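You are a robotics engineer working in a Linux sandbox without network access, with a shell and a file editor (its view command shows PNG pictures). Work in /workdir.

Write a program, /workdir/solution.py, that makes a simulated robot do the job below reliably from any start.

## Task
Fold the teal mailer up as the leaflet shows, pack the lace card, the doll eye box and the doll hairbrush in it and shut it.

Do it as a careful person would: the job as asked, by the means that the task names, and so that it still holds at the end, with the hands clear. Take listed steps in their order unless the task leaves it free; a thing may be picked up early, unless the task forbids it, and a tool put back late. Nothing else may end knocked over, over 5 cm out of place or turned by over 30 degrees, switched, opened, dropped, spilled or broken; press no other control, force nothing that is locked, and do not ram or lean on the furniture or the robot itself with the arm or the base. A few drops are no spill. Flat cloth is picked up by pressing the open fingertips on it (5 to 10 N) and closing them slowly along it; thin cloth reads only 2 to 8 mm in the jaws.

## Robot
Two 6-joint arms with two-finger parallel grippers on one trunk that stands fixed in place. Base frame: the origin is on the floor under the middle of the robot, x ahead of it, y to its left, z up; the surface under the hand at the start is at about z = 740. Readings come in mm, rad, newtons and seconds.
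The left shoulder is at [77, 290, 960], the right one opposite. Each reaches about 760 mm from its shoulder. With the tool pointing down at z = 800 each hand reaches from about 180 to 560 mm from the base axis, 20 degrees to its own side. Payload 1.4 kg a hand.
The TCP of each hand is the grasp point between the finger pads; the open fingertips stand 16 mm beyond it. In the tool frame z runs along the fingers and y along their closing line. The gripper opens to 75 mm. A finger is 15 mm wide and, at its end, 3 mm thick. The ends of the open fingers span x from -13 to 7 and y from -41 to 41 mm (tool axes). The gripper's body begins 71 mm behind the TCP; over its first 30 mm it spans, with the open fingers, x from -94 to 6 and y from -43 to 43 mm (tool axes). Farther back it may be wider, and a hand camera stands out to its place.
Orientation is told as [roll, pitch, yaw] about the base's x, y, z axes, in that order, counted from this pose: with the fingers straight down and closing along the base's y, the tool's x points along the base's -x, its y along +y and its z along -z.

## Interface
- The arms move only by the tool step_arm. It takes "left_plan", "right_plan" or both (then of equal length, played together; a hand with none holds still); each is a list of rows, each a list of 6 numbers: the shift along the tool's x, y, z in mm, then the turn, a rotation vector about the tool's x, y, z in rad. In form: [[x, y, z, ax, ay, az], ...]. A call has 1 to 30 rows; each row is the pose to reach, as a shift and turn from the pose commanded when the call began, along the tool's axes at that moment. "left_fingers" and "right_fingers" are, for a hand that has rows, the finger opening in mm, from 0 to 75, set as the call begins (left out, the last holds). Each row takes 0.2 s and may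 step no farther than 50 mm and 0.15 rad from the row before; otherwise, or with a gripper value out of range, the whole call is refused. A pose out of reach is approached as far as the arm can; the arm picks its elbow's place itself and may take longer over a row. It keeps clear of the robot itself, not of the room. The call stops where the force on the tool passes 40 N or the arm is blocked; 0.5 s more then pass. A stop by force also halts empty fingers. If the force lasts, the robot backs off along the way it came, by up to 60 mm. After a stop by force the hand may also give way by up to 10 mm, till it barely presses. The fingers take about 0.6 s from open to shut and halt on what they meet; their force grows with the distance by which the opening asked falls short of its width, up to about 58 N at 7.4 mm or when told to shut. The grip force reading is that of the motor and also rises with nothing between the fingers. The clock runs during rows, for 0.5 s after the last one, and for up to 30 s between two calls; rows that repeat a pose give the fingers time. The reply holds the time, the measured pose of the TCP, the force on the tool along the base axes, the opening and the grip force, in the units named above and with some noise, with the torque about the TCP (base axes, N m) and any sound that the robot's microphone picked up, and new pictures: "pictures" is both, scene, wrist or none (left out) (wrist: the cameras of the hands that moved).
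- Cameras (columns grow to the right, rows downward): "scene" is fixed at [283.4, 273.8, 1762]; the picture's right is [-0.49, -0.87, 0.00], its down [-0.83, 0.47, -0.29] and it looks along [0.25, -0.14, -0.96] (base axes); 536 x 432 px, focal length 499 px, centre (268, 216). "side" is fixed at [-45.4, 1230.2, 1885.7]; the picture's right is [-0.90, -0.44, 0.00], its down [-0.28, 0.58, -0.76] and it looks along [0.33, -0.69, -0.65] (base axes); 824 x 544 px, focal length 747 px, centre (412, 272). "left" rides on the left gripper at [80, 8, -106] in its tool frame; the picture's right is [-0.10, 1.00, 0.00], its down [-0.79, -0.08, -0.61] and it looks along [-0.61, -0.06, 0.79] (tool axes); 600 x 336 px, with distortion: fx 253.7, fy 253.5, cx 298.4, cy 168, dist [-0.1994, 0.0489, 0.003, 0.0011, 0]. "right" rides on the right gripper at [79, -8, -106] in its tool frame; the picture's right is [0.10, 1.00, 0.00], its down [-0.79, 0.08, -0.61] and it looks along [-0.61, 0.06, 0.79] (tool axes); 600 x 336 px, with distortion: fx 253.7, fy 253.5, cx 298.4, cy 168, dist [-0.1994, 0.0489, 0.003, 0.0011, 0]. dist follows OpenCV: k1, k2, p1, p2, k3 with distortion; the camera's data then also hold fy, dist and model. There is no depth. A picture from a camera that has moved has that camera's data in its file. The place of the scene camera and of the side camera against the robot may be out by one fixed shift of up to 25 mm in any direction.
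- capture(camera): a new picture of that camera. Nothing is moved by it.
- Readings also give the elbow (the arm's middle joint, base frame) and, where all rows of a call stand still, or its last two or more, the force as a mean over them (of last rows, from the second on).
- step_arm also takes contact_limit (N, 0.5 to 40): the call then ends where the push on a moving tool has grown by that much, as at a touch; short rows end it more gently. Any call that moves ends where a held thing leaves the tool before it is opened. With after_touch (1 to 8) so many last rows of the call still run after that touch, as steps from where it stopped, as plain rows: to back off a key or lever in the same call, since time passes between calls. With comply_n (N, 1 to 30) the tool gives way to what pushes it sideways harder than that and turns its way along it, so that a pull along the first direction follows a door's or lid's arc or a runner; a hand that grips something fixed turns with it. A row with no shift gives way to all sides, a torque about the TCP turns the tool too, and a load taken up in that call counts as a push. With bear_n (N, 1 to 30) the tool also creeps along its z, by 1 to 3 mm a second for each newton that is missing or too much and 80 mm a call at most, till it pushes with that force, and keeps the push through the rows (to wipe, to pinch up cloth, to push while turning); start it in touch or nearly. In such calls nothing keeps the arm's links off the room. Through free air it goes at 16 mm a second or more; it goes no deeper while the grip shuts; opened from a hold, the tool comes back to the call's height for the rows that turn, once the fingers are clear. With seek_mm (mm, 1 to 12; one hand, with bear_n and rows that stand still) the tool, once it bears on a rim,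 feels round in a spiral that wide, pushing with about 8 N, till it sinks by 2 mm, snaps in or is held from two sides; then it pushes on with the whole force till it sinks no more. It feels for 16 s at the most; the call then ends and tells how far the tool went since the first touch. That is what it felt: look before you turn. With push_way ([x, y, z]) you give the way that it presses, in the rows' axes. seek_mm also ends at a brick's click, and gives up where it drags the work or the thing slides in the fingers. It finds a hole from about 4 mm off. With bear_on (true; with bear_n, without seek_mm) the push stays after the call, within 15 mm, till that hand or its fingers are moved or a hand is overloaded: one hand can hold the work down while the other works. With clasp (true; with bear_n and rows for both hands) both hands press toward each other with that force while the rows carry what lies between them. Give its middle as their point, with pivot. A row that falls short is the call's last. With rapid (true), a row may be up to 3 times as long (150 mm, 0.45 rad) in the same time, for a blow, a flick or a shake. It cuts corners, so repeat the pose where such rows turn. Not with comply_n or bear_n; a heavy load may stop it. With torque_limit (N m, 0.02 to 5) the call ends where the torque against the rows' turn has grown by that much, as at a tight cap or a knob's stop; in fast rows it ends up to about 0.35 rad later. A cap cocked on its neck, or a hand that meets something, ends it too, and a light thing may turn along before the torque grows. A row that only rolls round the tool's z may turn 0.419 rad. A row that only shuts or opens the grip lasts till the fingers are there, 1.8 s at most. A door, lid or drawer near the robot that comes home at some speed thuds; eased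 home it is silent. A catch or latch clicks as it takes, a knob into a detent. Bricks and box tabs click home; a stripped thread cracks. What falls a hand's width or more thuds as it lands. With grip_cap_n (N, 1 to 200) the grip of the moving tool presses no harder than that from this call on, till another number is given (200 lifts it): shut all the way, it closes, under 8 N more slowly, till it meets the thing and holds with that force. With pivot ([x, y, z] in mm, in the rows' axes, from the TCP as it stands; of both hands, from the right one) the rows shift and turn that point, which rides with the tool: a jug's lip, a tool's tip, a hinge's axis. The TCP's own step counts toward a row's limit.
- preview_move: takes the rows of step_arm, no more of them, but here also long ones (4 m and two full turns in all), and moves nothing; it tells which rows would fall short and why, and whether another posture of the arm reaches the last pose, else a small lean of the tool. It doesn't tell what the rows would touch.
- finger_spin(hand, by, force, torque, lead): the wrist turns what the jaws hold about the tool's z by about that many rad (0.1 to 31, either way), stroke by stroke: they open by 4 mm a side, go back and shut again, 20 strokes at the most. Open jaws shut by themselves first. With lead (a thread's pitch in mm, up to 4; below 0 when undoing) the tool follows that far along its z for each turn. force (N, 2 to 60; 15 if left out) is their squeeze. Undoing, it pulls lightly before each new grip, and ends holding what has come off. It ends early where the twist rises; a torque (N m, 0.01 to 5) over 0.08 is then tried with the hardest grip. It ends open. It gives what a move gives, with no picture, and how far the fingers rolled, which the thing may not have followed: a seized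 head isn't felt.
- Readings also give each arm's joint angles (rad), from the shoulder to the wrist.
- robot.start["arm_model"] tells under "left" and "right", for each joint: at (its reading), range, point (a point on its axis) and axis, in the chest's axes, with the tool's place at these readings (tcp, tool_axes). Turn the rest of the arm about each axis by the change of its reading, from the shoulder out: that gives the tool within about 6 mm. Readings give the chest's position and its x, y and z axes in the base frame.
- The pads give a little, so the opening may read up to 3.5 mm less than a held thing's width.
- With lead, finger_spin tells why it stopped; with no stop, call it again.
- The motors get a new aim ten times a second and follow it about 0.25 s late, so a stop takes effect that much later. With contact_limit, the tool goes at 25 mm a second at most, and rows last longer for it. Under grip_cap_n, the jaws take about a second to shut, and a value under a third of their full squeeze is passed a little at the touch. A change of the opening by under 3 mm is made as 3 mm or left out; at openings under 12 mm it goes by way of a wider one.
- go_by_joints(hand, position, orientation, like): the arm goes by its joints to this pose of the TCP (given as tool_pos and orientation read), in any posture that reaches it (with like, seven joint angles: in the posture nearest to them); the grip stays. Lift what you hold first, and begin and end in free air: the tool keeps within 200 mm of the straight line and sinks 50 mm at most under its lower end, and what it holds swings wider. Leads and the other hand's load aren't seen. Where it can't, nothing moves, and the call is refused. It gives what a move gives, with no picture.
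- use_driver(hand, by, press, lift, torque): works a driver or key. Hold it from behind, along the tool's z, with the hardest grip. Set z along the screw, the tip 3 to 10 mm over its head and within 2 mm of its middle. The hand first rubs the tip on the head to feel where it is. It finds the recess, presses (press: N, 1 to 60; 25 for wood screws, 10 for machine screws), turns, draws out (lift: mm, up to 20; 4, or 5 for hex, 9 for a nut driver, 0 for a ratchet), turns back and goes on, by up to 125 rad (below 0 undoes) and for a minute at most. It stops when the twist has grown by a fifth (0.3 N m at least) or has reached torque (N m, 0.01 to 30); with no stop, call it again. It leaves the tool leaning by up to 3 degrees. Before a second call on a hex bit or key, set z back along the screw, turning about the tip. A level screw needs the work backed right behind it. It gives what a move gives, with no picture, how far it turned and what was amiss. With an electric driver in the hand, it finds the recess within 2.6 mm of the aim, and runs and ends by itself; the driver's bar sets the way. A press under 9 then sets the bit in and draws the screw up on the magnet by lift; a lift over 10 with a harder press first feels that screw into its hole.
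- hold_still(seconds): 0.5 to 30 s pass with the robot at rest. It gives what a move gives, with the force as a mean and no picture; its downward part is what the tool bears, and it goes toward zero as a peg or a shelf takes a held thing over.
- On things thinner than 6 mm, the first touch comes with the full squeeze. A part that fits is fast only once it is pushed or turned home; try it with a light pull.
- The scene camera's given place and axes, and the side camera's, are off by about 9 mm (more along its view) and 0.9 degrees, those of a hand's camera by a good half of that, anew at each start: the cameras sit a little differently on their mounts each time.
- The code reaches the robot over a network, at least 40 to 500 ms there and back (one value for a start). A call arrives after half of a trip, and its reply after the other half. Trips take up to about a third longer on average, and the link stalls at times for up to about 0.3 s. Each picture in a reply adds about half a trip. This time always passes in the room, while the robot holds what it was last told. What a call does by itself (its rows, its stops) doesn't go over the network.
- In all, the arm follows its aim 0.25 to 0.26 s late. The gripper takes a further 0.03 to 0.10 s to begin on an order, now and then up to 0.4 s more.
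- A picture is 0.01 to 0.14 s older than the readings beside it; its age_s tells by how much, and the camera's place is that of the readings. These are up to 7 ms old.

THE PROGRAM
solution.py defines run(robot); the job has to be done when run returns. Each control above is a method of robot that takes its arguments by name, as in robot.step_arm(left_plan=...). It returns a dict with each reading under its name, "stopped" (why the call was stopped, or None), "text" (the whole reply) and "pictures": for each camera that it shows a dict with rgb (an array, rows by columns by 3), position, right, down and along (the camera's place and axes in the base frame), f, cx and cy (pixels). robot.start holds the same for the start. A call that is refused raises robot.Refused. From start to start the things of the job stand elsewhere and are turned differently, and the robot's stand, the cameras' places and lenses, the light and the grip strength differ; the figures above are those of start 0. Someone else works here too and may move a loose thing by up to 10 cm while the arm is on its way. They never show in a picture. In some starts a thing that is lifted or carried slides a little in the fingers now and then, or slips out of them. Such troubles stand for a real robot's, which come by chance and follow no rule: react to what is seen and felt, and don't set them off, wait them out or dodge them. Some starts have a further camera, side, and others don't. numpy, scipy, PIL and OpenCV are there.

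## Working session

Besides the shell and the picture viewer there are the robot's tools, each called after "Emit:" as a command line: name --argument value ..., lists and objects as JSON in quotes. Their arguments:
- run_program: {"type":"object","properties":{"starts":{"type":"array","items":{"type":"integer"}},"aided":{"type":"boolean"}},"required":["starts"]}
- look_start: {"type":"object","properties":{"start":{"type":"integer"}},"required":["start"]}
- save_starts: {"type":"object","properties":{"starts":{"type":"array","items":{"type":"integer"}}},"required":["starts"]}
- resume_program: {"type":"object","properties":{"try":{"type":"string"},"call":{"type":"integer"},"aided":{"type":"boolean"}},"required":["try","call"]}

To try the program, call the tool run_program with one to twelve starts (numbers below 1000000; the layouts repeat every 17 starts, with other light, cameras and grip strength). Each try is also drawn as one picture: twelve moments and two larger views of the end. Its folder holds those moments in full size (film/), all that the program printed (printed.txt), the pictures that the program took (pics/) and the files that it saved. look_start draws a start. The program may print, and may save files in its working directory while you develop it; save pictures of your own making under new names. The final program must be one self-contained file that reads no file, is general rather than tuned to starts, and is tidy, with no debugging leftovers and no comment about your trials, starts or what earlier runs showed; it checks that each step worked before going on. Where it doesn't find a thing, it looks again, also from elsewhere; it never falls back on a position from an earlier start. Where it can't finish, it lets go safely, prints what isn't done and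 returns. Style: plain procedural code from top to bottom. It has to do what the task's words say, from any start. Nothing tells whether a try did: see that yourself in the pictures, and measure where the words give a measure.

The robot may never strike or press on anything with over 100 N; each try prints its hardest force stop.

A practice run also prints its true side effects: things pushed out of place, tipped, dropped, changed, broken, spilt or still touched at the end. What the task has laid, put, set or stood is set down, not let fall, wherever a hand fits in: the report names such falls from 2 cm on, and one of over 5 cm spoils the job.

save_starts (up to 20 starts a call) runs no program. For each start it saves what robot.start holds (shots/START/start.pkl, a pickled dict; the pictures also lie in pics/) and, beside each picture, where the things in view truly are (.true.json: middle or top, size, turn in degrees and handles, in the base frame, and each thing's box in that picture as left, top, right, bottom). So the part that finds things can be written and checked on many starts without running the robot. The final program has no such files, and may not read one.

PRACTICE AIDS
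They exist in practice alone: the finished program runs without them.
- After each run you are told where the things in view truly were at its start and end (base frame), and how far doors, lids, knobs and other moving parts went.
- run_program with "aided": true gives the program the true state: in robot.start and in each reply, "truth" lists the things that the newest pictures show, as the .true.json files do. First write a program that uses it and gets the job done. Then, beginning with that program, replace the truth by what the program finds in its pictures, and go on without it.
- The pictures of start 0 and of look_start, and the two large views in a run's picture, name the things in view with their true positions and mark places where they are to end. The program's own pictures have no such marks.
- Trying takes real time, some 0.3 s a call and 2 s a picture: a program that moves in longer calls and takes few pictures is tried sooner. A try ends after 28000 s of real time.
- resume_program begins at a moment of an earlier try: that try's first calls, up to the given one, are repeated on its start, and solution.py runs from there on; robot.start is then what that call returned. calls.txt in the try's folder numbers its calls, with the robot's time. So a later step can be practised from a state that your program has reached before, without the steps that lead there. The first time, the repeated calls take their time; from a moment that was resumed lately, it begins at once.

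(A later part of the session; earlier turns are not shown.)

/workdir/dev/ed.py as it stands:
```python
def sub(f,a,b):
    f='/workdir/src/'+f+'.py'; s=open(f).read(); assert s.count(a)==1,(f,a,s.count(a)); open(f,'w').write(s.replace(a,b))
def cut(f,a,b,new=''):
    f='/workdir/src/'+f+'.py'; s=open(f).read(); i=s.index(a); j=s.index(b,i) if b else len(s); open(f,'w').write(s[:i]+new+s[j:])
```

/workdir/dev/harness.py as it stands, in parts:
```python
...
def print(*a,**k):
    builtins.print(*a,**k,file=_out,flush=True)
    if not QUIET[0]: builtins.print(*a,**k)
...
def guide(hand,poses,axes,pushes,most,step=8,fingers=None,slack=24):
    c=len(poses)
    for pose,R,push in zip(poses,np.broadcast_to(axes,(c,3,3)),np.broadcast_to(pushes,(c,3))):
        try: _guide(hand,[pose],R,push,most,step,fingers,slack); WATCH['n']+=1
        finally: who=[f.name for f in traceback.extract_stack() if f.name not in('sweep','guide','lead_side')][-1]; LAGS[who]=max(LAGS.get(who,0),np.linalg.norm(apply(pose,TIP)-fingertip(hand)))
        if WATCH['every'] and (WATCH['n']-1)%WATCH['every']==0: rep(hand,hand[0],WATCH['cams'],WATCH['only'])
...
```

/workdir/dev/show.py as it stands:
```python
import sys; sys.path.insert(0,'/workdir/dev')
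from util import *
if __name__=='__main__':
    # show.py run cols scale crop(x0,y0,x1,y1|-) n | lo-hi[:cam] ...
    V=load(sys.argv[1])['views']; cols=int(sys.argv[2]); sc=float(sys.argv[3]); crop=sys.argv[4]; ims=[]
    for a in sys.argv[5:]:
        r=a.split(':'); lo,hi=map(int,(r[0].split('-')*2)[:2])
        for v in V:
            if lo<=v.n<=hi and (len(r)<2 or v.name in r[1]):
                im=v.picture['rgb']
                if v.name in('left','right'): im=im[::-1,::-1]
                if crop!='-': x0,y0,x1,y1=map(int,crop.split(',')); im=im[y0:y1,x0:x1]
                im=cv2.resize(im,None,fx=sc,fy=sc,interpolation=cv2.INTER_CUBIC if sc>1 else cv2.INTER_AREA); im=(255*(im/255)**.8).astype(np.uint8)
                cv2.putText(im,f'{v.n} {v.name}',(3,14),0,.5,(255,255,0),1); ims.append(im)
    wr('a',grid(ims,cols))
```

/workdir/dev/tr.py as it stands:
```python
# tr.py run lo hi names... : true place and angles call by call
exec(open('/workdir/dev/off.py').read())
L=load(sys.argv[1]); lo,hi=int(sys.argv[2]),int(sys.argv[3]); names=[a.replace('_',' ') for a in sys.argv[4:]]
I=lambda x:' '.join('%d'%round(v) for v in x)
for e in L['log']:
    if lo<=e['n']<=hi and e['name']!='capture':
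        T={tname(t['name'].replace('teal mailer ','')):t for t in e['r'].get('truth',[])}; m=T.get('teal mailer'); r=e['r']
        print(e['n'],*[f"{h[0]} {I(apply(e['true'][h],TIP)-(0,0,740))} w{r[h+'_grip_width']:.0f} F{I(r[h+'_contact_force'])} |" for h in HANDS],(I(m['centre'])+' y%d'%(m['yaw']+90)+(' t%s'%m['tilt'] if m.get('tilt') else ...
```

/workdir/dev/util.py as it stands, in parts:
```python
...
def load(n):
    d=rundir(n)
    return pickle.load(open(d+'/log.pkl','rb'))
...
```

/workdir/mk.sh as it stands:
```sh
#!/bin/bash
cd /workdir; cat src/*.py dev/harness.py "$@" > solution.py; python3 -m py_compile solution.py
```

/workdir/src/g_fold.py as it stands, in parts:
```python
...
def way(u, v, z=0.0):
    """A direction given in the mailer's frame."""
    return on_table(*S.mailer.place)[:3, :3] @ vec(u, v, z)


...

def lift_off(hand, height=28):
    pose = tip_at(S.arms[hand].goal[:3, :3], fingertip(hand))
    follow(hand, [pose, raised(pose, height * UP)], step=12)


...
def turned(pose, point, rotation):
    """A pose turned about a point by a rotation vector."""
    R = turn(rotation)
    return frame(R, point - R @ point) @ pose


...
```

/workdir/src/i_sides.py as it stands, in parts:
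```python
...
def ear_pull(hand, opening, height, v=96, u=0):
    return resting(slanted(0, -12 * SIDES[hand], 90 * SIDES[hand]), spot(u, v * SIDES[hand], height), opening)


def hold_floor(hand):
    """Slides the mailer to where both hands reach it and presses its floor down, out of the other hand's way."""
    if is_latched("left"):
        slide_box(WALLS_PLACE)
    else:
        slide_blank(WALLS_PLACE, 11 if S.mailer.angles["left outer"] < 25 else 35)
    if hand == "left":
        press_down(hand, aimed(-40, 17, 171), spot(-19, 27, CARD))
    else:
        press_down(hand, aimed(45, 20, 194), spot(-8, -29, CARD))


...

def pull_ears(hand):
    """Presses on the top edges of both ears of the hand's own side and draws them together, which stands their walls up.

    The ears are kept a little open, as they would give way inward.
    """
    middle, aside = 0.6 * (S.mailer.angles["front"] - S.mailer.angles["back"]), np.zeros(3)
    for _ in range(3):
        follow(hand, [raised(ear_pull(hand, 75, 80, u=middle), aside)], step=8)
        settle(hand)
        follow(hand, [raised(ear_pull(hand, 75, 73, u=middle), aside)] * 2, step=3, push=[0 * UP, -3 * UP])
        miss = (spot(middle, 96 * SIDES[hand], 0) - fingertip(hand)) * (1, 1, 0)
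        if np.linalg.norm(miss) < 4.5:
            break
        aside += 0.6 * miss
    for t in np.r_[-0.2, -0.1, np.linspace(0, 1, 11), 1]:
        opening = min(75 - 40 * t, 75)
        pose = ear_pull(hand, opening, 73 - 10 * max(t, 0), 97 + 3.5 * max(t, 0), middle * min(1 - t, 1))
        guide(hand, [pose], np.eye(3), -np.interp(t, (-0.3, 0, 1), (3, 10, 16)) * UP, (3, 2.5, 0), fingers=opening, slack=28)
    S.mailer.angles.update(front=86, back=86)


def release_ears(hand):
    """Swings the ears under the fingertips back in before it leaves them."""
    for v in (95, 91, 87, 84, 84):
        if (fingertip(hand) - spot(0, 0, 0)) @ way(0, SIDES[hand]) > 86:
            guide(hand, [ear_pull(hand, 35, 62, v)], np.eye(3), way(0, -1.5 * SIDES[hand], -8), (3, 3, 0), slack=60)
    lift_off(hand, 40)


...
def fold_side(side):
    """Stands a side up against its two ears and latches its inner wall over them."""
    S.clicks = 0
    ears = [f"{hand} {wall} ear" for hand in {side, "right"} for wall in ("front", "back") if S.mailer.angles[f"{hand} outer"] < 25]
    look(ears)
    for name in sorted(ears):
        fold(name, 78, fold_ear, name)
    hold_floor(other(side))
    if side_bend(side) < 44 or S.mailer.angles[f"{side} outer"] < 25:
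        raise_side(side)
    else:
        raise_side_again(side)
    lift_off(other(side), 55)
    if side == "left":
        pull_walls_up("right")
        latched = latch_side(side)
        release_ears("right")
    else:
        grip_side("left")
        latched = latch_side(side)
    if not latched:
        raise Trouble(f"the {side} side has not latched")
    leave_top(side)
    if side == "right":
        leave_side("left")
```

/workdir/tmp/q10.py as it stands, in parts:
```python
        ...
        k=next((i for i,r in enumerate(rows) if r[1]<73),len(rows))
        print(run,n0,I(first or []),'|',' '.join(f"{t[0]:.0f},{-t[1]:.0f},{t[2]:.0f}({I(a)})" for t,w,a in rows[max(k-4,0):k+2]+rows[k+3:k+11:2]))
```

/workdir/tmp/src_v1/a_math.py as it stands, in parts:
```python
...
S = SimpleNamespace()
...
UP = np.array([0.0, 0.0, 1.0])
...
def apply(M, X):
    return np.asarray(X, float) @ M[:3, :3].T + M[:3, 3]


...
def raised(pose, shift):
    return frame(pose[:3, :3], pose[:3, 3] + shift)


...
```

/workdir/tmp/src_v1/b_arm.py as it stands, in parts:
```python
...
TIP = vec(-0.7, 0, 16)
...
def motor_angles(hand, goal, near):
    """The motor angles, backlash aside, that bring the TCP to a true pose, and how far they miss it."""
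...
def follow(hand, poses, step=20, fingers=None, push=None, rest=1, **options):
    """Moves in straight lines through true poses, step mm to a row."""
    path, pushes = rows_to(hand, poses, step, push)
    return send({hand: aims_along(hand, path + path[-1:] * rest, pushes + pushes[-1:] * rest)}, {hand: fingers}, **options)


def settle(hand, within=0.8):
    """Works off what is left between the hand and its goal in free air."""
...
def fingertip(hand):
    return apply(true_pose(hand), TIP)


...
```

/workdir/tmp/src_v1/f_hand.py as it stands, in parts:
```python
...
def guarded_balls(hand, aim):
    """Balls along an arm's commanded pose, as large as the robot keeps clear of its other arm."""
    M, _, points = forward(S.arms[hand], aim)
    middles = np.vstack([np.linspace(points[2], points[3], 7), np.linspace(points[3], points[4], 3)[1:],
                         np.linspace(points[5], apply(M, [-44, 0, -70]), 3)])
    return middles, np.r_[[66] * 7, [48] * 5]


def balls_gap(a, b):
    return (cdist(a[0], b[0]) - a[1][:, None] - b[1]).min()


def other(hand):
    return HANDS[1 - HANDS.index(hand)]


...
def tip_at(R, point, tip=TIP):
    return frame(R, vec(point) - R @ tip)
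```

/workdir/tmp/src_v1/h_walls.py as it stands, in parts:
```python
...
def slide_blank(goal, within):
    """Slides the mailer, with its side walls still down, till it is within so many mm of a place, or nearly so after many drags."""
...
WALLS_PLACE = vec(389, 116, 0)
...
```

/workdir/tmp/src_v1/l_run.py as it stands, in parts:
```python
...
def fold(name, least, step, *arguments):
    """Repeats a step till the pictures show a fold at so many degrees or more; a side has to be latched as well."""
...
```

```bash
cd /workdir && cat src/c_mailer.py | head -75; python3 dev/show.py 129.1022 3 0.9 - 602-603 684-685 789-790 819-820
```

```text
# ---------------------------------------------------------------- the mailer's model
# The mailer's frame lies on the table under the middle of its floor: u runs to the lid, v to the left.

CARD = 2.8
WALL = 73.0
SIDES = {"left": 1, "right": -1}


def make_panels():
    """Each panel as it lies in the flat blank: its parent, a point on its crease, its way from there, its outline."""
    def both(half):
        return half + [(u, -v) for u, v in half[::-1]]

    ear = [(62.8, 94.5), (131.7, 94.5), (129.5, 127), (115.8, 151.5), (68, 151.5), (63.5, 149)]
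    rows = [("floor", None, (0, 0), (1, 0), both([(-61.5, 98), (61.5, 98)])),
            ("front", "floor", (-61.5, 0), (-1, 0), both([(-61.5, 94.5), (-133.8, 94.5), (-133.8, 11), (-127, 8), (-123, 2)])),
            ("back", "floor", (61.5, 0), (1, 0), both([(61.5, 94.5), (134.5, 94.5)])),
            ("lid", "back", (134.5, 0), (1, 0), both([(134.5, 87), (253, 87)])),
            ("tuck", "lid", (253, 0), (1, 0), both([(253, 81.8), (300.4, 81.6), (312.5, 76.1), (318.8, 64.2)]))]
    sided = [("front ear", "front", 94.5, [(-u, v) for u, v in ear]), ("back ear", "back", 94.5, ear),
             ("wing", "lid", 87, [(135.5, 87), (246, 87), (223.7, 149.9), (186.8, 149.9), (169.8, 138.1), (153.1, 123.1), (142, 107.4)]),
             ("outer", "floor", 98, [(-62.3, 98), (62.3, 98), (62.3, 171), (-62.3, 171)]),
             ("top", "{} outer", 171, [(-58.5, 171), (58.5, 171), (58.2, 178), (-58.2, 178)]),
             ("inner", "{} top", 178, [(-58.2, 178), (58.2, 178), (55.2, 248.2), (-55.2, 248.2)])]
    for side, s in SIDES.items():
        rows += [(f"{side} {name}", parent.format(side), (0, s * crease), (0, s), [(u, s * v) for u, v in outline])
                 for name, parent, crease, outline in sided]
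    panels = {}
    for name, parent, crease, way, outline in rows:
        outline = vec(outline)
        if cv2.contourArea(outline.astype(np.float32), True) < 0:
            outline = outline[::-1]
        panels[name] = SimpleNamespace(parent=parent, crease=vec(*crease, CARD / 2), axis=np.cross([*way, 0], UP), outline=outline)
    return panels


PANELS = make_panels()
FOLDS = list(PANELS)[1:]


def make_mailer(x, y, yaw):
    return SimpleNamespace(place=vec(x, y, yaw), angles=dict.fromkeys(FOLDS, 0.0))


def panel_poses(mailer):
    """For each panel, the pose that takes its points in the flat blank to the world. Angles are in degrees."""
    poses = {"floor": on_table(*mailer.place)}
    for name in FOLDS:
        panel = PANELS[name]
        R = turn(panel.axis * np.radians(mailer.angles[name]))
        poses[name] = poses[panel.parent] @ frame(R, panel.crease - R @ panel.crease)
    return poses


def inside(outline, points):
    a, b = outline, np.roll(outline, -1, 0)
    x, y = points[:, :1], points[:, 1:2]
    crossing = (a[:, 1] > y) != (b[:, 1] > y)
    return (crossing & (x < a[:, 0] + (y - a[:, 1]) * (b[:, 0] - a[:, 0]) / (b[:, 1] - a[:, 1] + 1e-12))).sum(1) % 2 == 1


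def make_rims():
    """Points along the panels' outlines: (panel's number, place, outward normal, whether the card is cut there)."""
    rows = []
    for number, panel in enumerate(PANELS.values()):
        for a, b in zip(panel.outline, np.roll(panel.outline, -1, 0)):
            length, (du, dv) = np.linalg.norm(b - a), unit(b - a)
            if length > 10:
                rows += [(number, *(a + (b - a) * t / length), 0, dv, -du, 0) for t in np.linspace(3, length - 3, int(length / 5))]
    rows = vec(rows)
    joined = sum(inside(panel.outline, rows[:, 1:3] + 0.3 * rows[:, 4:6]) for panel in PANELS.values())
    return rows[:, 0].astype(int), rows[:, 1:4], rows[:, 4:7], joined == 0


RIM_PANEL, RIM_POINT, RIM_NORMAL, RIM_CUT = make_rims()
```

View /workdir/tmp/a.png

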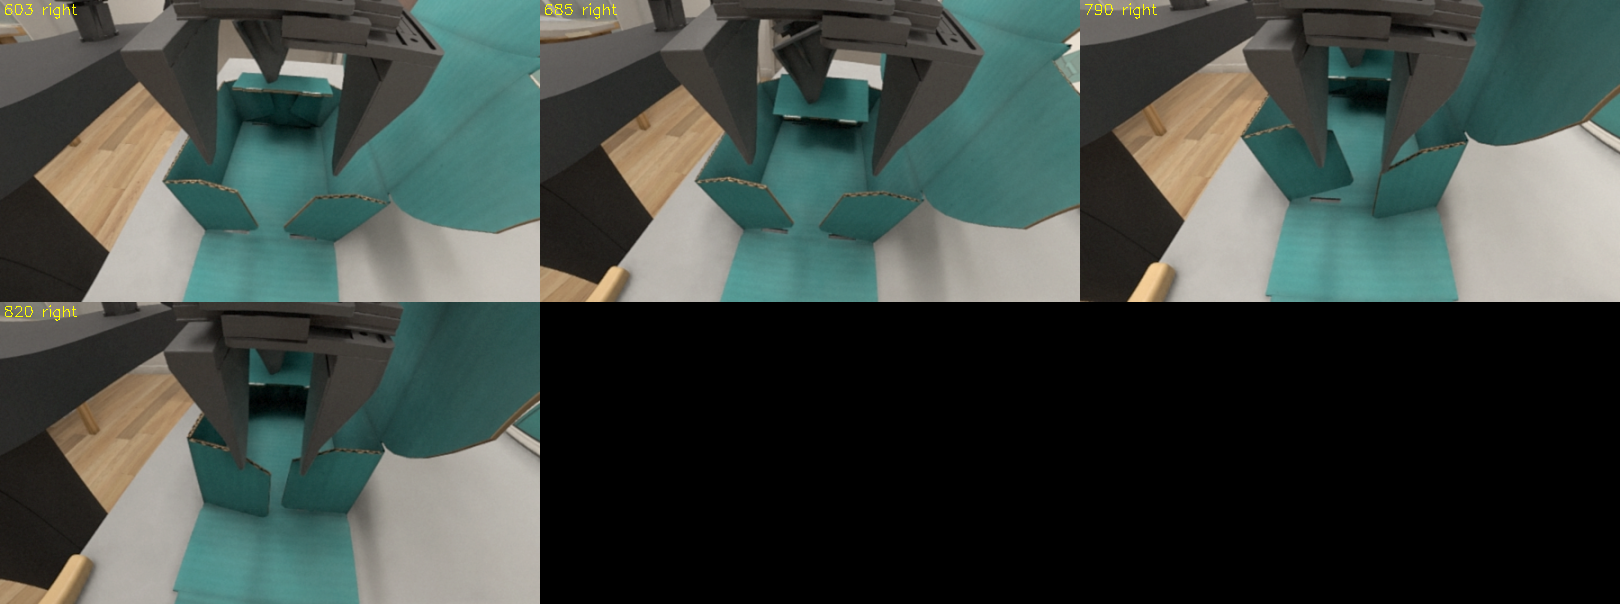

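```bash
cd /workdir && cat src/h_walls.py; grep -n "def slide_box" -A28 src/*.py | cut -d- -f3- | head -60; ls runs | tail -40 | tr '\n' ' '; grep -n "ck [0-9]" runs/125*/out.txt | cut -c1-160 | tail -12
```

```text
# ---------------------------------------------------------------- the front and back walls

def slide_blank(goal, within):
    """Slides the mailer, with its side walls still down, till it is within so many mm of a place, or nearly so after many drags."""
    goal = goal + S.aside
    for drags in range(8):
        miss = S.mailer.place - goal
        if max(np.hypot(*miss[:2]), 200 * abs(miss[2])) < within * max(1, drags / 2 - 0.5):
            return
        clear_way(goal)
        drag(goal)
        look()
    raise Trouble("the blank would not slide to its place")


def flat_place():
    return vec(min(379, S.station[0] - 57), 113, 0)


WALLS_PLACE = vec(389, 116, 0)
# The flaps that are creased first, so that a finger gets under them: hand, point of the edge, lean, camera and pinch_up's figures.
CREASES = {"right inner": ("right", (0, -248.2), 26, 180, 48, 70, 0), "front": ("left", (-133.8, 50), 0, 90, 42, 70, 0),
           "left inner": ("left", (0, 248.2), 0, 180, 55, 70, 0), "left wing": ("left", (205, 149.9), 35, 180, 60, 64, 2)}


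def crease(name):
    hand, point, lean, camera, *figures = CREASES[name]
    slide_blank(flat_place(), 9)
    pinch_up(hand, name, point, aimed(0, lean, camera), *figures)


def lift_back_wall():
    """Slips the shut fingers under the left wing, then behind the lid, and carries the lid and the back wall up."""
    slide_blank(flat_place(), 9)
    press_down("right", aimed(30, 37, 275), spot(-20, 57, CARD), force=13)
    R, nearer = aimed(-75, 60, 180), aimed(-70, 58, 180)
    travel("left", tip_at(nearer, spot(178, 162, 30)), 0)
    follow("left", [tip_at(nearer, spot(178, 158, 6))], step=8)
    follow("left", [tip_at(R, spot(180, 125, 5)), tip_at(R, spot(182, 98, 5))], step=6, push=way(0, -1))
    angles = (2, 4, 7, 10, 14, 18, 23, 28, 34, 40, 47, 54, 61, 68, 75, 82, 89, 96, 103)
    points = [(182, np.interp(a, (10, 60), (96, 82)), np.interp(a, (10, 60), (5, -4))) for a in angles]
    sweep("left", "back", points, lambda a: R, angles, [(0, -1, np.interp(a, (0, 20, 100), (1.5, 2.5, 1.5))) for a in angles], (2, 2, 4))
    poses = [tip_at(R, apply(panel_at("back", a), points[-1])) for a in range(96, 30, -8)]
    follow("left", poses + [raised(poses[-1], way(5, 90))], step=12)
    S.mailer.angles["back"] = 45
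    lift_off("right")


def back_attitude(angle):
    return aimed(-72, np.interp(angle, (30, 45, 90, 110, 130, 150), (68, 72, 76, 76, 68, 56)), 180)


def bend_back_wall():
    """Bends the back wall far forward by the foot of the lid.

    The right hand holds the blank from beyond the lid's sweep, with its fingers wide apart so that the blank cannot turn.
    """
    def pose_at(angle, point):
        return tip_at(back_attitude(angle), apply(panel_at("back", angle), point))

    slide_blank(flat_place(), 18)
    press_down("right", aimed(0, 0, 143), spot(-21, -206, CARD), 75, 15)
    start, point = S.mailer.angles["back"], (147, 72, -6)
    behind = pose_at(start - 17, (150, 72, -6))
    travel("left", raised(behind, way(0, 75)), 0)
    follow("left", [behind], step=8)
    angles = [angle for angle in (*range(40, 129, 8), 135, 140, 144) if angle > start - 6]
    pushes = np.interp(angles, (start, start + 30, 120, 135, 144), (0, 1.6, 2, 3, 7))
    sweep("left", "back", point, back_attitude, angles, np.outer(pushes, (-0.2, 0, 1)), (1, 2, 3))
    bear("left", *np.outer((11, 13, 15), way(-0.25, 0, -1)))
    S.arms["left"].extra = np.zeros(3)
    sweep("left", "back", point, back_attitude, (138, 128, 116, 104, 92), np.outer((3, 1.3, 1, 0.5, 0), UP), (0.5, 0.5, 0.5))
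    follow("left", [pose_at(65, point), raised(pose_at(65, point), way(10, 100, 0))], step=15)
    S.mailer.angles["back"] = 80
    lift_off("right")


def front_attitude(angle):
    return slanted(np.interp(angle, (45, 90, 148), (0, 20, 36)), -np.interp(angle, (45, 90, 148), (18, 30, 40)), 270)


def raise_front_wall():
    """Sets the shut fingers down beside the front wall's edge and carries that round the crease with their side."""
    start, out = S.mailer.angles["front"], way(-1, 0)
    angles = np.linspace(start, 88, 2 + int((88 - start) / 7))
    poses = [panel_at("front", angle) for angle in angles]
    edges = [apply(M, (-133.8, 60, 0)) for M in poses]
    firm, lift = np.interp(angles, (0, 60, 90), (5.5, 2, 1)), np.interp(angles, (20, 45, 90), (1.5, 2.8, 3.2))

    def at(edge, angle=start):
        return resting(front_attitude(angle), edge + 3.3 * out - min(edges[0][2] - TABLE, 20) * UP)

    travel("left", at(edges[0] + 11 * out + 28 * UP), 0)
    follow("left", [at(edges[0] + 10 * out + 7 * UP)], step=10)
    follow("left", [at(edges[0] + 7 * out), at(edges[0]), at(edges[0])], step=2, push=[-UP, -1.5 * UP, -firm[0] * out - 1.5 * UP])
    guide("left", list(map(at, edges[1:], angles[1:])), [M[:3, :3] for M in poses[1:]], np.c_[firm, 0 * firm, lift][1:], (0, 1, 3))
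    S.arms["left"].extra = np.zeros(3)


def fold_front_wall():
    slide_blank(WALLS_PLACE, 7)
    press_down("right", aimed(70, 28, 272), spot(33, 42, CARD), force=13)
    raise_front_wall()
    point, angles = (-119, 60, -4), (95, 105, 115, 125, 132, 138, 143, 148)
    sweep("left", "front", point, front_attitude, angles, np.outer([3, 3, 3, 3, 3.5, 5, 8, 11], UP), (1, 1, 2))
    follow("left", [tip_at(front_attitude(a), apply(panel_at("front", a), point)) for a in range(135, 64, -10)], step=10)
    follow("left", [tip_at(front_attitude(65), spot(-100, 65, 95))], step=15)
    S.mailer.angles["front"] = 80
    lift_off("right")


src/k_lid.py:52:def slide_box(goal):
    if np.hypot(*(S.mailer.place - goal - S.aside)[:2]) > 12 or abs(S.mailer.place[2] - goal[2]) > 0.08:
        hand = "right" if S.mailer.place[1] < 130 and is_latched("right") else "left"
        hold_side(hand, goal)
        leave_side(hand)
        look()


def hold_for_lid(hand):
    """Holds the mailer by a side wall where both hands reach its lid, and checks that with the free hand's camera."""
    hold_side(hand, LID_PLACE)
    look(hands=[other(hand)])


def tuck_grip(angle, opening=CARD, back=0.0):
    """The pose of the right hand with its outer pad on the tuck, or so far back from there; it turns along up to 75 degrees."""
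    pointing = vec(-0.707, 0.707, 0)
    R = panel_at("tuck", min(angle, 75))[:3, :3] @ attitude(pointing, vec(-1, 0, 0))
    inward = panel_at("tuck", min(angle, 75))[:3, 2]
    return tip_at(R, apply(panel_at("tuck", angle), (294, -42, 0)) + inward * opening / 2 - back * R[:, 2], vec(3.5, 0, 16))


def bend_tuck():
    """Takes the tuck by its right corner and turns it forward; then one pad alone pushes it farther."""
    hold_for_lid("left")
    start = S.mailer.angles["tuck"]
    travel("right", tuck_grip(start, back=70), 36)
    follow("right", [tuck_grip(start)], step=10)
    settle("right")
118_start159 118_start160 118_start161 118_start162 118_start163 118_start164 118_start165 119_start162 120_start162 121_start162 122_start1000 122_start1001 122_start1002 122_start1003 122_start1004 122_start1005 122_start1006 122_start1007 122_start1008 122_start1009 122_start1010 122_start1011 123_start1004 124_start1004 125_start1004 126_start1004 127_start1004 128_start1004 129_start1012 129_start1013 129_start1014 129_start1015 129_start1016 129_start1017 129_start1018 129_start1019 129_start1020 129_start1021 129_start1022 129_start1023 1:fold_side t1275 (393 117 -0) off 1 -0 -0 s98 front=74 back=71 LFear=88/88 LBear=90/88 Lwing=28/28 Linner=22/22 RFear=86/87 RBear=86/87 Rinner=15/16 ck 609
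7:fold t1569 (393 117 3) off 2 -2 0 s95 front=81/80 back=81/81 Lwing=21/21 Louter=53/52 Ltop=45/40 Linner=69/75 raise_~5 pull_e~16 releas~15 roll_i~6 ck 777
8:fold_side t1580 (393 119 3) off 2 -0 0 s96 Ltop=46/40 Linner=69/75 RFear=87/87 RBear=86/87 ck 784
12:fold t1718 (396 111 2) off 1 -1 -0 s97 front=92/90 back=88/88 Louter=90/90 Ltop=95/90 Linner=90/90 raise_~3 pull_e~3 roll_i~8 releas~9 ck 862
```

```bash
cd /workdir && cat dev/off.py | head -60; cat > tmp/q11.py <<'EOF'
exec(open('/workdir/dev/off.py').read())
I=lambda x:','.join('%d'%round(v) for v in x)
import pickle
for run,n in (('129.1022',926),('129.1022',968),('129.1022',600),('129.1022',765),('129.1012',548),('129.1017',581)):
    L=load(run); vars(S).update(L['S'])
    for e in L['log']:
        if n-2<=e['n']<=n+1:
            print(run,e['n'],e['name'],I(apply(e['true']['left'],TIP)),I(apply(e['true']['right'],TIP)),'gap %.0f'%balls_gap(guarded_balls('left',e['aim']['left']),guarded_balls('right',e['aim']['right'])))
    e=[e for e in L['log'] if e['n']==n][0]
    P=e['true']['right']
    for back in (0,0.5,1):
        g=[]
        for h in (0,20,40,55):
            q,m=motor_angles('right',raised(P,h*(UP*(1-back)-back*P[:3,2]/-P[2,2]*1)),e['q']['right']); g.append(balls_gap(guarded_balls('left',e['aim']['left']),guarded_balls('right',q)))
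        print('   back',back,I(g))
EOF
python3 tmp/q11.py
```

```text
# offline access to the program's code
import sys; sys.path.insert(0,'/workdir/dev')
from util import rundir,load,wr,grid,proj,rect
import pickle,glob,copy,time
for _f in sorted(glob.glob('/workdir/src/*.py')): exec(compile(open(_f).read(),_f,'exec'))
np.set_printoptions(precision=1, suppress=True, linewidth=200)
FINGERTIP = HAND_BALLS[:, 2] > -10; S.caution=0; S.aside=np.zeros(3); S.dropped=set()
def nominal():
    d=pickle.load(open('/workdir/shots/0/start.pkl','rb'))
    S.stand=np.zeros(6); S.arms={h:make_arm(d,h) for h in HANDS}; S.obstacles=[]; S.reply=d; S.things={}
    for h in HANDS: S.arms[h].q=posture(h,PARKED[h]); S.arms[h].goal=PARKED[h]
def check(hand,pose,opening,angles=None,label='',skip=(),mate=None):
    """prints reach margin and clearances of a pose"""
    if angles: S.mailer.angles.update(angles)
    arm=S.arms[hand]; q=posture(hand,pose)
    if q is None: print(label,'UNREACHABLE',pose[:3,3],pose[:3,2]*10); return None
    arm.q=q; arm.opening=opening; m,r=arm_balls(hand,q,opening); n=len(HAND_BALLS); body=np.r_[~FINGERTIP,np.ones(len(r)-n,bool)]
    g=panel_gaps(vec(list(panel_poses(S.mailer).values())),m[body],r[body]).min(1); names=list(PANELS)
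    o=[i for i in np.argsort(g) if names[i] not in skip][:2]
    mm,mr=arm_balls(other(hand),S.arms[other(hand)].q,S.arms[other(hand)].opening)
    mg=np.minimum(q-arm.limits[:,0],arm.limits[:,1]-q)
    print(label,'q',np.degrees(q).round().astype(int),'lim %d'%np.degrees(mg.min()),'table %d'%(m[body,2]-r[body]-TABLE).min(),'plat %d'%box_gaps(PLATFORM,m[:-3],r[:-3]).min(),'mate %d'%(cdist(m,mm)-r[:,None]-mr).min(),' '.join('%s %d'%(names[i],g[i]) for i in o),'ymin %d'%(m[:n+3,1]-r[:n+3]).min() if hand=='right' else '')
    return q
def held(name,angles,point,pointing,side):
    m=SimpleNamespace(place=S.mailer.place,angles={**S.mailer.angles,**angles})
    return panel_poses(m)[name]@frame(attitude(vec(pointing),vec(side)),point)
def stats(hand,pose,opening):
    arm=S.arms[hand]; q=posture(hand,pose)
    if q is None: return None
    m,r=arm_balls(hand,q,opening); n=len(HAND_BALLS); body=np.r_[HAND_BALLS[:,2]<-35,np.ones(len(r)-n,bool)]
    return np.degrees(np.minimum(q-arm.limits[:,0],arm.limits[:,1]-q).min()),(m[body,2]-r[body]-TABLE).min(),box_gaps(PLATFORM,m[:-3],r[:-3]).min()
def search(LB,spots,idx,n=3,hand='right',heads=range(30,121,15),leans=(25,38,50,57)):
  for u,v in spots:
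    res=[]
    for hd in heads:
     for lean in leans:
      for c in range(0,360,30):
        pose=resting(aimed(hd,lean,c),spot(u,v,CARD)); st=stats(hand,pose,0)
        if st is None or st[0]<15 or st[1]<12 or st[2]<35: continue
        m,r=arm_balls(hand,posture(hand,pose),0); keep=np.r_[~FINGERTIP,np.ones(len(r)-len(FINGERTIP),bool)]
        g=min(panel_gaps(P,m[keep],r[keep])[idx].min() for P,_ in LB); g2=min((cdist(m,lm)-r[:,None]-lr).min() for _,(lm,lr) in LB)
        res.append((int(min(g,g2-5)),u,v,hd,lean,c,np.round(st),int(g),int(g2)))
    res.sort(key=lambda r:-r[0]); [print(r) for r in res[:n]]
def shot(hand,pose,op=0): return (vec(list(panel_poses(S.mailer).values())),arm_balls(hand,posture(hand,pose),op))
def gaps(shots,skip={}):
    """shots: list of (angles, {hand:(pose,opening)}); returns dict of worst gaps"""
    out={}
    def put(k,v): out[k]=min(out.get(k,999),v)
    names=list(PANELS)
    for ang,hands in shots:
        P=vec(list(panel_poses(SimpleNamespace(place=S.mailer.place,angles={**S.mailer.angles,**ang})).values())); B={}
        G={}
        for h,(pose,op,*push) in hands.items():
            arm=S.arms[h]; key=(h,pose.tobytes(),op)
            if key not in CACHE:
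                q=posture(h,pose); CACHE[key]=None if q is None else (q,arm_balls(h,q,op))
                if q is not None: arm.q=q
            if CACHE[key] is None: put(h+' reach',-99); continue
            q,(m,r)=CACHE[key]; B[h]=(m,r); n=len(HAND_BALLS); aim=q
            if push:
129.1022 924 step_arm 362,176,808 369,69,741 gap 21
129.1022 925 step_arm 362,174,807 369,69,741 gap 21
129.1022 926 step_arm 362,171,805 369,69,741 gap 24
129.1022 927 step_arm 362,170,805 367,69,763 gap 9
   back 0 19,12,8,7
   back 0.5 19,14,12,13
   back 1 19,16,16,19
129.1022 966 step_arm 360,163,808 367,56,741 gap 20
129.1022 967 step_arm 358,159,806 367,56,741 gap 20
129.1022 968 step_arm 358,157,806 367,56,741 gap 24
129.1022 969 step_arm 358,157,806 365,55,761 gap 8
   back 0 19,13,8,6
   back 0.5 19,15,12,12
   back 1 19,17,16,18
129.1022 598 step_arm 384,204,837 379,85,740 gap 59
129.1022 599 step_arm 384,203,829 379,85,740 gap 56
129.1022 600 step_arm 384,204,828 381,82,793 gap 36
129.1022 601 step_arm 384,204,827 322,-187,921 gap 295
   back 0 40,39,42,45
   back 0.5 40,42,46,50
   back 1 40,44,51,56
129.1022 763 step_arm 369,172,808 364,69,741 gap 23
129.1022 764 step_arm 370,172,805 364,69,741 gap 30
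129.1022 765 step_arm 370,172,805 366,64,794 gap 12
129.1022 766 step_arm 370,172,805 322,-180,924 gap 233
   back 0 13,16,23,20
   back 0.5 13,18,27,25
   back 1 13,21,31,31
129.1012 546 step_arm 379,203,836 374,86,742 gap 53
129.1012 547 step_arm 380,202,830 373,86,742 gap 49
129.1012 548 step_arm 380,203,829 376,83,794 gap 35
129.1012 549 step_arm 380,204,829 424,-276,1217 gap 441
   back 0 40,38,39,41
   back 0.5 40,40,43,47
   back 1 40,42,47,53
129.1017 579 step_arm 389,203,837 387,84,742 gap 66
129.1017 580 step_arm 389,200,830 387,84,742 gap 63
129.1017 581 step_arm 389,200,829 386,82,794 gap 46
129.1017 582 step_arm 389,201,829 371,27,923 gap 83
   back 0 49,47,48,50
   back 0.5 49,49,51,55
   back 1 49,50,55,61
```

```bash
cd /workdir && python3 - <<'EOF'
import sys; sys.path.insert(0,'dev')
from ed import *
cut('i_sides','def pull_ears(hand):','def release_ears','''def pull_ears(hand):
    """Presses on the top edges of both ears of the hand's own side and draws them together, which stands their walls up.

    The ears are kept a little open, as they would give way inward. An ear that bears alone drags the hand along;
    the hand then tilts to lower the other finger.
    """
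    angles, trim = S.mailer.angles, 0.0
    uneven = angles["front"] - angles["back"]
    edge = 94.5 + 24 * sum(np.cos(np.radians(angles[f"{hand} {wall} ear"])) for wall in ("front", "back"))

    def pose_at(share, height):
        pose = ear_pull(hand, 75 - 40 * share, height, edge - 2 + 4.5 * share, 0.6 * uneven * (1 - share))
        return turned(pose, apply(pose, TIP), way(0, -0.0056 * uneven * (1 - share) - trim))

    follow(hand, [pose_at(0, 80)], step=8)
    settle(hand)
    follow(hand, [pose_at(0, 74)], step=3)
    shares = np.r_[np.zeros(7), np.linspace(0, 1, 11), 1]
    for share, force in zip(shares, np.r_[1.5, 3, 4, 5, 6, 7, 8.5, 10 + 6 * shares[7:]]):
        pose = pose_at(share, 73 - 10 * share)
        guide(hand, [pose], np.eye(3), -force * UP, (3, 2.5, 0), fingers=75 - 40 * share, slack=28)
        trim = np.clip(trim + 0.003 * (apply(pose, TIP) - fingertip(hand)) @ way(1, 0), -0.05, 0.05)
    angles.update(front=86, back=86)


''')
sub('i_sides','slide_blank(WALLS_PLACE, 11 if S.mailer.angles["left outer"] < 25 else 35)','slide_blank(WALLS_PLACE, 11 if S.mailer.angles["left outer"] < 25 else 18)')
sub('i_sides','    lift_off(other(side), 55)\n','    lift_off(other(side), 58, -S.arms[other(side)].goal[:3, 2])\n')
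sub('g_fold','''def lift_off(hand, height=28):
    pose = tip_at(S.arms[hand].goal[:3, :3], fingertip(hand))
    follow(hand, [pose, raised(pose, height * UP)], step=12)''','''def lift_off(hand, length=28, toward=UP):
    pose = tip_at(S.arms[hand].goal[:3, :3], fingertip(hand))
    follow(hand, [pose, raised(pose, length * toward)], step=12)''')
EOF
cat > dev/x.py <<'EOF'
RESUME=('129_start1022',577); QUIET[0]=False
def main(): fold('left outer',80,fold_side,'left')
EOF
./mk.sh dev/x.py
```

```text
(no output)
```

Emit:
resume_program --try "runs/129_start1022" --call 577 --aided true

```text
start 1022: the program ran to its end; ended at 1212 s after 98 calls; force stops 0; side effects: none; picture: runs/130_start1022/film.png
truly, at the start (base frame, mm): teal mailer middle [395.0, 255.0, 741.0], turned -108.0 degrees; lace card middle [441.0, -95.0, 748.0], turned -62.0 degrees; teal mailer inside top [399.0, 254.0, 743.0], turned -108.0 degrees; doll eye box middle [340.0, -52.0, 748.0], turned -15.0 degrees; doll hairbrush middle [452.0, -4.0, 748.0], turned -174.0 degrees; pinned hair strip middle [335.0, -496.0, 756.0], turned 0.0 degrees; pinned hair strip middle [391.0, -496.0, 756.0], turned 0.0 degrees; pinned hair strip middle [447.0, -496.0, 756.0], turned 0.0 degrees; teal mailer front wall middle [302.0, 286.0, 741.0], turned to 0.0 degrees (shut 90.0, open 0.0); pinned hair strip middle [335.0, -208.0, 756.0], turned 180.0 degrees; teal mailer right front ear middle [265.0, 169.0, 741.0], turned to -0.0 degrees (shut 90.0, open 0.0); pinned hair strip middle [391.0, -208.0, 756.0], turned -180.0 degrees; pinned hair strip middle [503.0, -496.0, 756.0], turned 0.0 degrees; teal mailer left front ear middle [341.0, 402.0, 741.0], turned to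 -0.0 degrees (shut 90.0, open 0.0); teal mailer right outer wall middle [353.0, 127.0, 741.0], turned to -0.0 degrees (shut 90.0, open 0.0); pinned hair strip middle [447.0, -208.0, 756.0], turned -180.0 degrees
truly, at the end (base frame, mm): teal mailer middle [406.0, 119.0, 741.0], turned -93.0 degrees; lace card middle [550.0, -346.0, 748.0], turned 139.0 degrees; teal mailer inside top [409.0, 118.0, 743.0], turned -93.0 degrees; doll eye box middle [561.0, -104.0, 748.0], turned 22.0 degrees; doll hairbrush middle [273.0, -121.0, 748.0], turned -79.0 degrees; teal mailer right lid wing middle [466.0, 1.0, 874.0], turned to 0.0 degrees (shut 90.0, open 0.0); teal mailer left lid wing middle [469.0, 228.0, 875.0], turned to 20.6 degrees (shut 90.0, open 0.0); teal mailer left wall top middle [411.0, 214.0, 815.0], turned to 90.0 degrees (shut 90.0, open 0.0); teal mailer tuck flap middle [478.0, 115.0, 967.0], turned to -0.6 degrees (shut 90.0, open 0.0); teal mailer left front ear middle [376.0, 215.0, 777.0], turned to 89.5 degrees (shut 90.0, open 0.0); teal mailer right front ear middle [366.0, 24.0, 777.0], turned to 86.4 degrees (shut 90.0, open 0.0); teal mailer left outer wall middle [411.0, 217.0, 778.0], turned to 89.6 degrees (shut 90.0, open 0.0); teal mailer left inner wall middle [410.0, 210.0, 779.0], turned to 89.4 degrees (shut 90.0, open 0.0); teal mailer lid middle [473.0, 115.0, 874.0], turned to -1.5 degrees (shut 90.0, open 0.0); teal mailer right back ear middle [435.0, 20.0, 777.0], turned to 85.0 degrees (shut 90.0, open 0.0); teal mailer left back ear middle [445.0, 212.0, 777.0], turned to 89.5 degrees (shut 90.0, open 0.0)
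truly, parts that move: teal mailer front wall turns from 90 (shut) to 0 (open) degrees: 0 at the start, 0 to 143.4 on the way, 88.7 at the end; teal mailer right front ear turns from 90 (shut) to 0 (open) degrees: -0 at the start, -17.4 to 166.6 on the way, 86.4 at the end; teal mailer left front ear turns from 90 (shut) to 0 (open) degrees: -0 at the start, -15 to 168.1 on the way, 89.5 at the end; teal mailer right outer wall turns from 90 (shut) to 0 (open) degrees: -0 at the start, -0.1 to 2.3 on the way, 0.1 at the end; teal mailer left outer wall turns from 90 (shut) to 0 (open) degrees: 0 at the start, -4.6 to 90.4 on the way, 89.6 at the end; teal mailer left wall top turns from 90 (shut) to 0 (open) degrees: 0 at the start, -0.6 to 90.9 on the way, 90 at the end; teal mailer left inner wall turns from 90 (shut) to 0 (open) degrees: 0 at the start, 0 to 138.5 on the way, 89.4 at the end; teal mailer right back ear turns from 90 (shut) to 0 (open) degrees: 0 at the start, -21.6 to 162.2 on the way, 85 at the end
fold_side t1073 (392 116 -1) off -11 0 -0 s96 front=73 back=66 LFear=88/88 LBear=88/86 Lwing=28/28 Linner=19/21 RFear=89/86 RBear=84/85 Rinner=15/15 ck 584
  walls 609 shift 1 1 | 72 66 86 85 s95 tip -1 -97 101 true 71 -1 86 85
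  walls 636 shift -1 0 | 87 90 74 75 s73 tip -1 -104 61 true -1 -1 76 75
  SOUND 654 heard: click, click
fold t1208 (394 119 -3) off -12 0 -0 s96 front=90/89 back=87/88 Lwing=21/21 Louter=90/90 Ltop=90/90 Linner=90/89 raise_~6 pull_e~5 roll_i~5 releas~19 ck 675
real 86 cpu 7 sim 1212.1
```

```bash
cd /workdir; sed -i 's/for t,w,a in rows\[max(k-4,0):k+2\]+rows\[k+3:k+11:2\]/for t,w,a in rows[max(k-8,0):k+2]+rows[k+3:k+11:2]/; s/n0+30/n0+36/' tmp/q10.py; python3 tmp/q10.py 130.1022; grep -n "ck [0-9]" runs/129_start1018/out.txt | grep fold_side | head -1 | cut -c1-150;  grep -n "ck [0-9]" runs/129_start1017/out.txt | grep fold_side | head -1 | cut -c1-150; ls runs/12[345]_start1004/ck*
```

```text
130.1022 610 71,-1,86,85 | 3,98,74(86,85) 3,99,75(86,84) 5,97,73(86,85) 4,98,73(85,84) 4,98,73(85,84) 3,98,73(85,84) 3,98,73(85,83) 3,98,73(84,83) 1,99,71(84,82) 2,99,71(83,81) 1,101,68(81,80) 1,101,67(81,79) 0,103,64(78,77) -1,103,61(77,76)
17:fold_side t875 (393 117 -2) off -12 -0 0 s98 LFear=86/87 LBear=86/87 RFear=86/86 RBear=84/85 ck 479
25:fold_side t1090 (396 115 -1) off -3 -5 -1 s97 LFear=88/89 LBear=87/87 RFear=85/87 RBear=86/87 ck 558
runs/123_start1004/ck_110.pkl
runs/123_start1004/ck_133.pkl
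runs/123_start1004/ck_161.pkl
runs/123_start1004/ck_188.pkl
runs/123_start1004/ck_211.pkl
runs/123_start1004/ck_229.pkl
runs/123_start1004/ck_247.pkl
runs/123_start1004/ck_267.pkl
runs/123_start1004/ck_288.pkl
runs/123_start1004/ck_309.pkl
runs/123_start1004/ck_347.pkl
runs/123_start1004/ck_387.pkl
runs/123_start1004/ck_406.pkl
runs/123_start1004/ck_427.pkl
runs/123_start1004/ck_447.pkl
runs/123_start1004/ck_484.pkl
runs/123_start1004/ck_511.pkl
runs/123_start1004/ck_540.pkl
runs/123_start1004/ck_567.pkl
runs/123_start1004/ck_595.pkl
runs/123_start1004/ck_602.pkl
runs/123_start1004/ck_687.pkl
runs/125_start1004/ck_609.pkl
runs/125_start1004/ck_777.pkl
runs/125_start1004/ck_784.pkl
runs/125_start1004/ck_862.pkl
```

```bash
cd /workdir && python3 - <<'EOF'
import sys; sys.path.insert(0,'dev')
from ed import *
sub('i_sides','edge - 2 + 4.5 * share','edge - 2 + 3 * share')
EOF
cat > dev/x.py <<'EOF'
RESUME=('123_start1004',602); QUIET[0]=False
def main(): fold('left outer',80,fold_side,'left')
EOF
./mk.sh dev/x.py; grep -A12 "left the tool" runs/112_start142/out.txt | cut -c1-200; tail -3 runs/112_start142/out.txt | cut -c1-200; python3 dev/tr.py 112.142 848 851 doll_eye_box
```

```text
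  at 850 ['put_in', 'travel', 'send'] Backing off: stopped in row 8 (right hand): the held thing left the tool; the commanded pose is now the measured one
pack t1429 (387 79 -2) off -7 -0 -0 s97 LBear=83/90 Ltop=96/88 ck 861
  find  box:r11(-361 42 78)  box:s47(-160 -305 63)  box:r76(0 2 4)
  pick[874] c2.0 p29 t270 w41  box:r77(9 17 6)  box:r77(3 8 -88)  box:r79(6 7 -86)
  at 874 ['put_aside', 'pick_up', 'pick_up'] Backing off: the fingers did not close on the doll eye box
pack t1478 (387 79 -2) off -7 -0 -0 s97 LBear=82/90 Ltop=96/88 RBear=84/90 ck 884
  find  box:r10(-360 17 77)  box:s46(-160 -308 68)  box:r75(1 1 3)
  pick[899] c2.0 p29 t270 w41  box:r81(8 9 89)  box:r78(6 6 -89)
  at 899 ['put_aside', 'pick_up', 'pick_up'] Backing off: the fingers did not close on the doll eye box
pack t1529 (387 79 -2) off -7 -0 -0 s98 LBear=83/90 Ltop=96/88 RBear=84/90 ck 909
  find  box:r11(-360 22 75)  box:s47(-160 -304 60)  box:r76(0 2 3)
  pick[925] c2.0 p29 t270 w40  box:r78(9 18 7)  box:r78(2 10 -87)  box:r80(6 9 89)
  at 925 ['put_aside', 'pick_up', 'pick_up'] Backing off: the fingers did not close on the doll eye box
fold t2222 (389 85 -7) off -7 -1 -0 s99 lid=85 Ltop=98/84 Linner=88/95 Rtop=93/87 press_~4 ck 1328
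END front=89 back=91 lid=91 tuck=88? LFear=90 LBear=90? Lwing=94 Louter=90 Ltop=84 Linner=95 RFear=90 RBear=90 Rwing=92 Router=90 Rtop=87 Rinner=92
real 1384 cpu 151 sim 2224.7
848 l 233 433 265 w0 F2 1 2 | r 631 -109 2 w40 F-1 0 0 | 394 79 741 y-2 doll eye box=638 -110 748 
849 l 233 433 264 w0 F2 1 0 | r 620 -113 44 w40 F2 1 -2 | 394 79 741 y-2 doll eye box=628 -114 789 
850 l 233 432 264 w0 F0 1 0 | r 562 -133 173 w16 F-4 -2 -1 | 394 79 741 y-2 doll eye box=568 -114 756 
851 l 233 433 265 w0 F0 1 0 | r 562 -133 173 w36 F-1 0 0 | 394 79 741 y-2 doll eye box=568 -114 756 
```

Emit:
resume_program --try "runs/123_start1004" --call 602 --aided true

```text
start 1004: the program ran to its end; ended at 1436 s after 100 calls; force stops 0; side effects: none; picture: runs/131_start1004/film.png
truly, at the start (base frame, mm): teal mailer middle [345.0, 261.0, 741.0], turned -66.0 degrees; lace card middle [525.0, -63.0, 748.0], turned 119.0 degrees; teal mailer inside top [349.0, 262.0, 743.0], turned -66.0 degrees; doll eye box middle [437.0, -121.0, 748.0], turned 162.0 degrees; doll hairbrush middle [600.0, -67.0, 748.0], turned 96.0 degrees; pinned hair strip middle [341.0, -496.0, 756.0], turned 0.0 degrees; pinned hair strip middle [397.0, -496.0, 756.0], turned 0.0 degrees; pinned hair strip middle [285.0, -496.0, 756.0], turned 0.0 degrees; pinned hair strip middle [453.0, -496.0, 756.0], turned 0.0 degrees; teal mailer back wall middle [435.0, 300.0, 741.0], turned to -0.0 degrees (shut 90.0, open 0.0); teal mailer left outer wall middle [291.0, 384.0, 741.0], turned to 0.0 degrees (shut 90.0, open 0.0); pinned hair strip middle [509.0, -496.0, 756.0], turned 0.0 degrees; teal mailer left back ear middle [384.0, 412.0, 741.0], turned to 0.0 degrees (shut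 90.0, open 0.0); teal mailer front wall middle [255.0, 221.0, 741.0], turned to 0.0 degrees (shut 90.0, open 0.0); teal mailer left wall top middle [274.0, 421.0, 741.0], turned to 0.0 degrees (shut 90.0, open 0.0); teal mailer left front ear middle [207.0, 334.0, 741.0], turned to -0.0 degrees (shut 90.0, open 0.0)
truly, at the end (base frame, mm): teal mailer middle [395.0, 121.0, 741.0], turned -92.0 degrees; lace card middle [515.0, -118.0, 748.0], turned -158.0 degrees; teal mailer inside top [399.0, 120.0, 743.0], turned -92.0 degrees; doll eye box middle [234.0, -111.0, 748.0], turned -97.0 degrees; doll hairbrush middle [503.0, -346.0, 748.0], turned -60.0 degrees; teal mailer right lid wing middle [458.0, 4.0, 874.0], turned to 0.0 degrees (shut 90.0, open 0.0); teal mailer left lid wing middle [456.0, 231.0, 875.0], turned to 21.0 degrees (shut 90.0, open 0.0); teal mailer left wall top middle [398.0, 216.0, 815.0], turned to 89.6 degrees (shut 90.0, open 0.0); teal mailer tuck flap middle [468.0, 118.0, 967.0], turned to -0.7 degrees (shut 90.0, open 0.0); teal mailer left front ear middle [363.0, 217.0, 777.0], turned to 89.5 degrees (shut 90.0, open 0.0); teal mailer right front ear middle [356.0, 26.0, 777.0], turned to 87.1 degrees (shut 90.0, open 0.0); teal mailer left outer wall middle [398.0, 219.0, 778.0], turned to 89.6 degrees (shut 90.0, open 0.0); teal mailer left inner wall middle [398.0, 212.0, 779.0], turned to 89.8 degrees (shut 90.0, open 0.0); teal mailer lid middle [462.0, 118.0, 874.0], turned to -1.5 degrees (shut 90.0, open 0.0); teal mailer right back ear middle [426.0, 23.0, 778.0], turned to 86.9 degrees (shut 90.0, open 0.0); teal mailer left back ear middle [433.0, 214.0, 778.0], turned to 89.5 degrees (shut 90.0, open 0.0)
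truly, parts that move: teal mailer back wall turns from 90 (shut) to 0 (open) degrees: -0 at the start, -0 to 88.1 on the way, 88.1 at the end; teal mailer left outer wall turns from 90 (shut) to 0 (open) degrees: 0 at the start, 0 to 91.4 on the way, 89.6 at the end; teal mailer left back ear turns from 90 (shut) to 0 (open) degrees: 0 at the start, 0 to 93.7 on the way, 89.5 at the end; teal mailer front wall turns from 90 (shut) to 0 (open) degrees: 0 at the start, 0 to 88.4 on the way, 88.4 at the end; teal mailer left wall top turns from 90 (shut) to 0 (open) degrees: 0 at the start, 0 to 90.6 on the way, 89.6 at the end; teal mailer left front ear turns from 90 (shut) to 0 (open) degrees: -0 at the start, -0 to 93.9 on the way, 89.5 at the end; teal mailer left lid wing turns from 90 (shut) to 0 (open) degrees: 27.8 at the start, 21 to 27.8 on the way, 21 at the end; teal mailer right lid wing turns from 90 (shut) to 0 (open) degrees: 0 at the start, 0 to 0 on the way, 0 at the end
fold_side t1275 (393 117 -0) off 1 -0 -0 s98 front=74 back=71 LFear=88/88 LBear=90/88 Lwing=28/28 Linner=22/22 RFear=86/87 RBear=86/87 Rinner=15/16 ck 609
  walls 634 shift 1 1 | 73 71 87 87 s95 tip 1 -96 102 true 73 -1 87 87
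  walls 661 shift -1 -0 | 87 85 82 82 s91 tip -0 -99 63 true -1 -1 82 82
  SOUND 680 heard: click, click
fold t1430 (396 119 -2) off 1 -2 -0 s96 front=90/88 back=87/88 Lwing=22/21 Louter=90/90 Ltop=96/90 Linner=90/90 raise_~5 pull_e~2 roll_i~6 releas~12 ck 702
real 101 cpu 6 sim 1435.7
```

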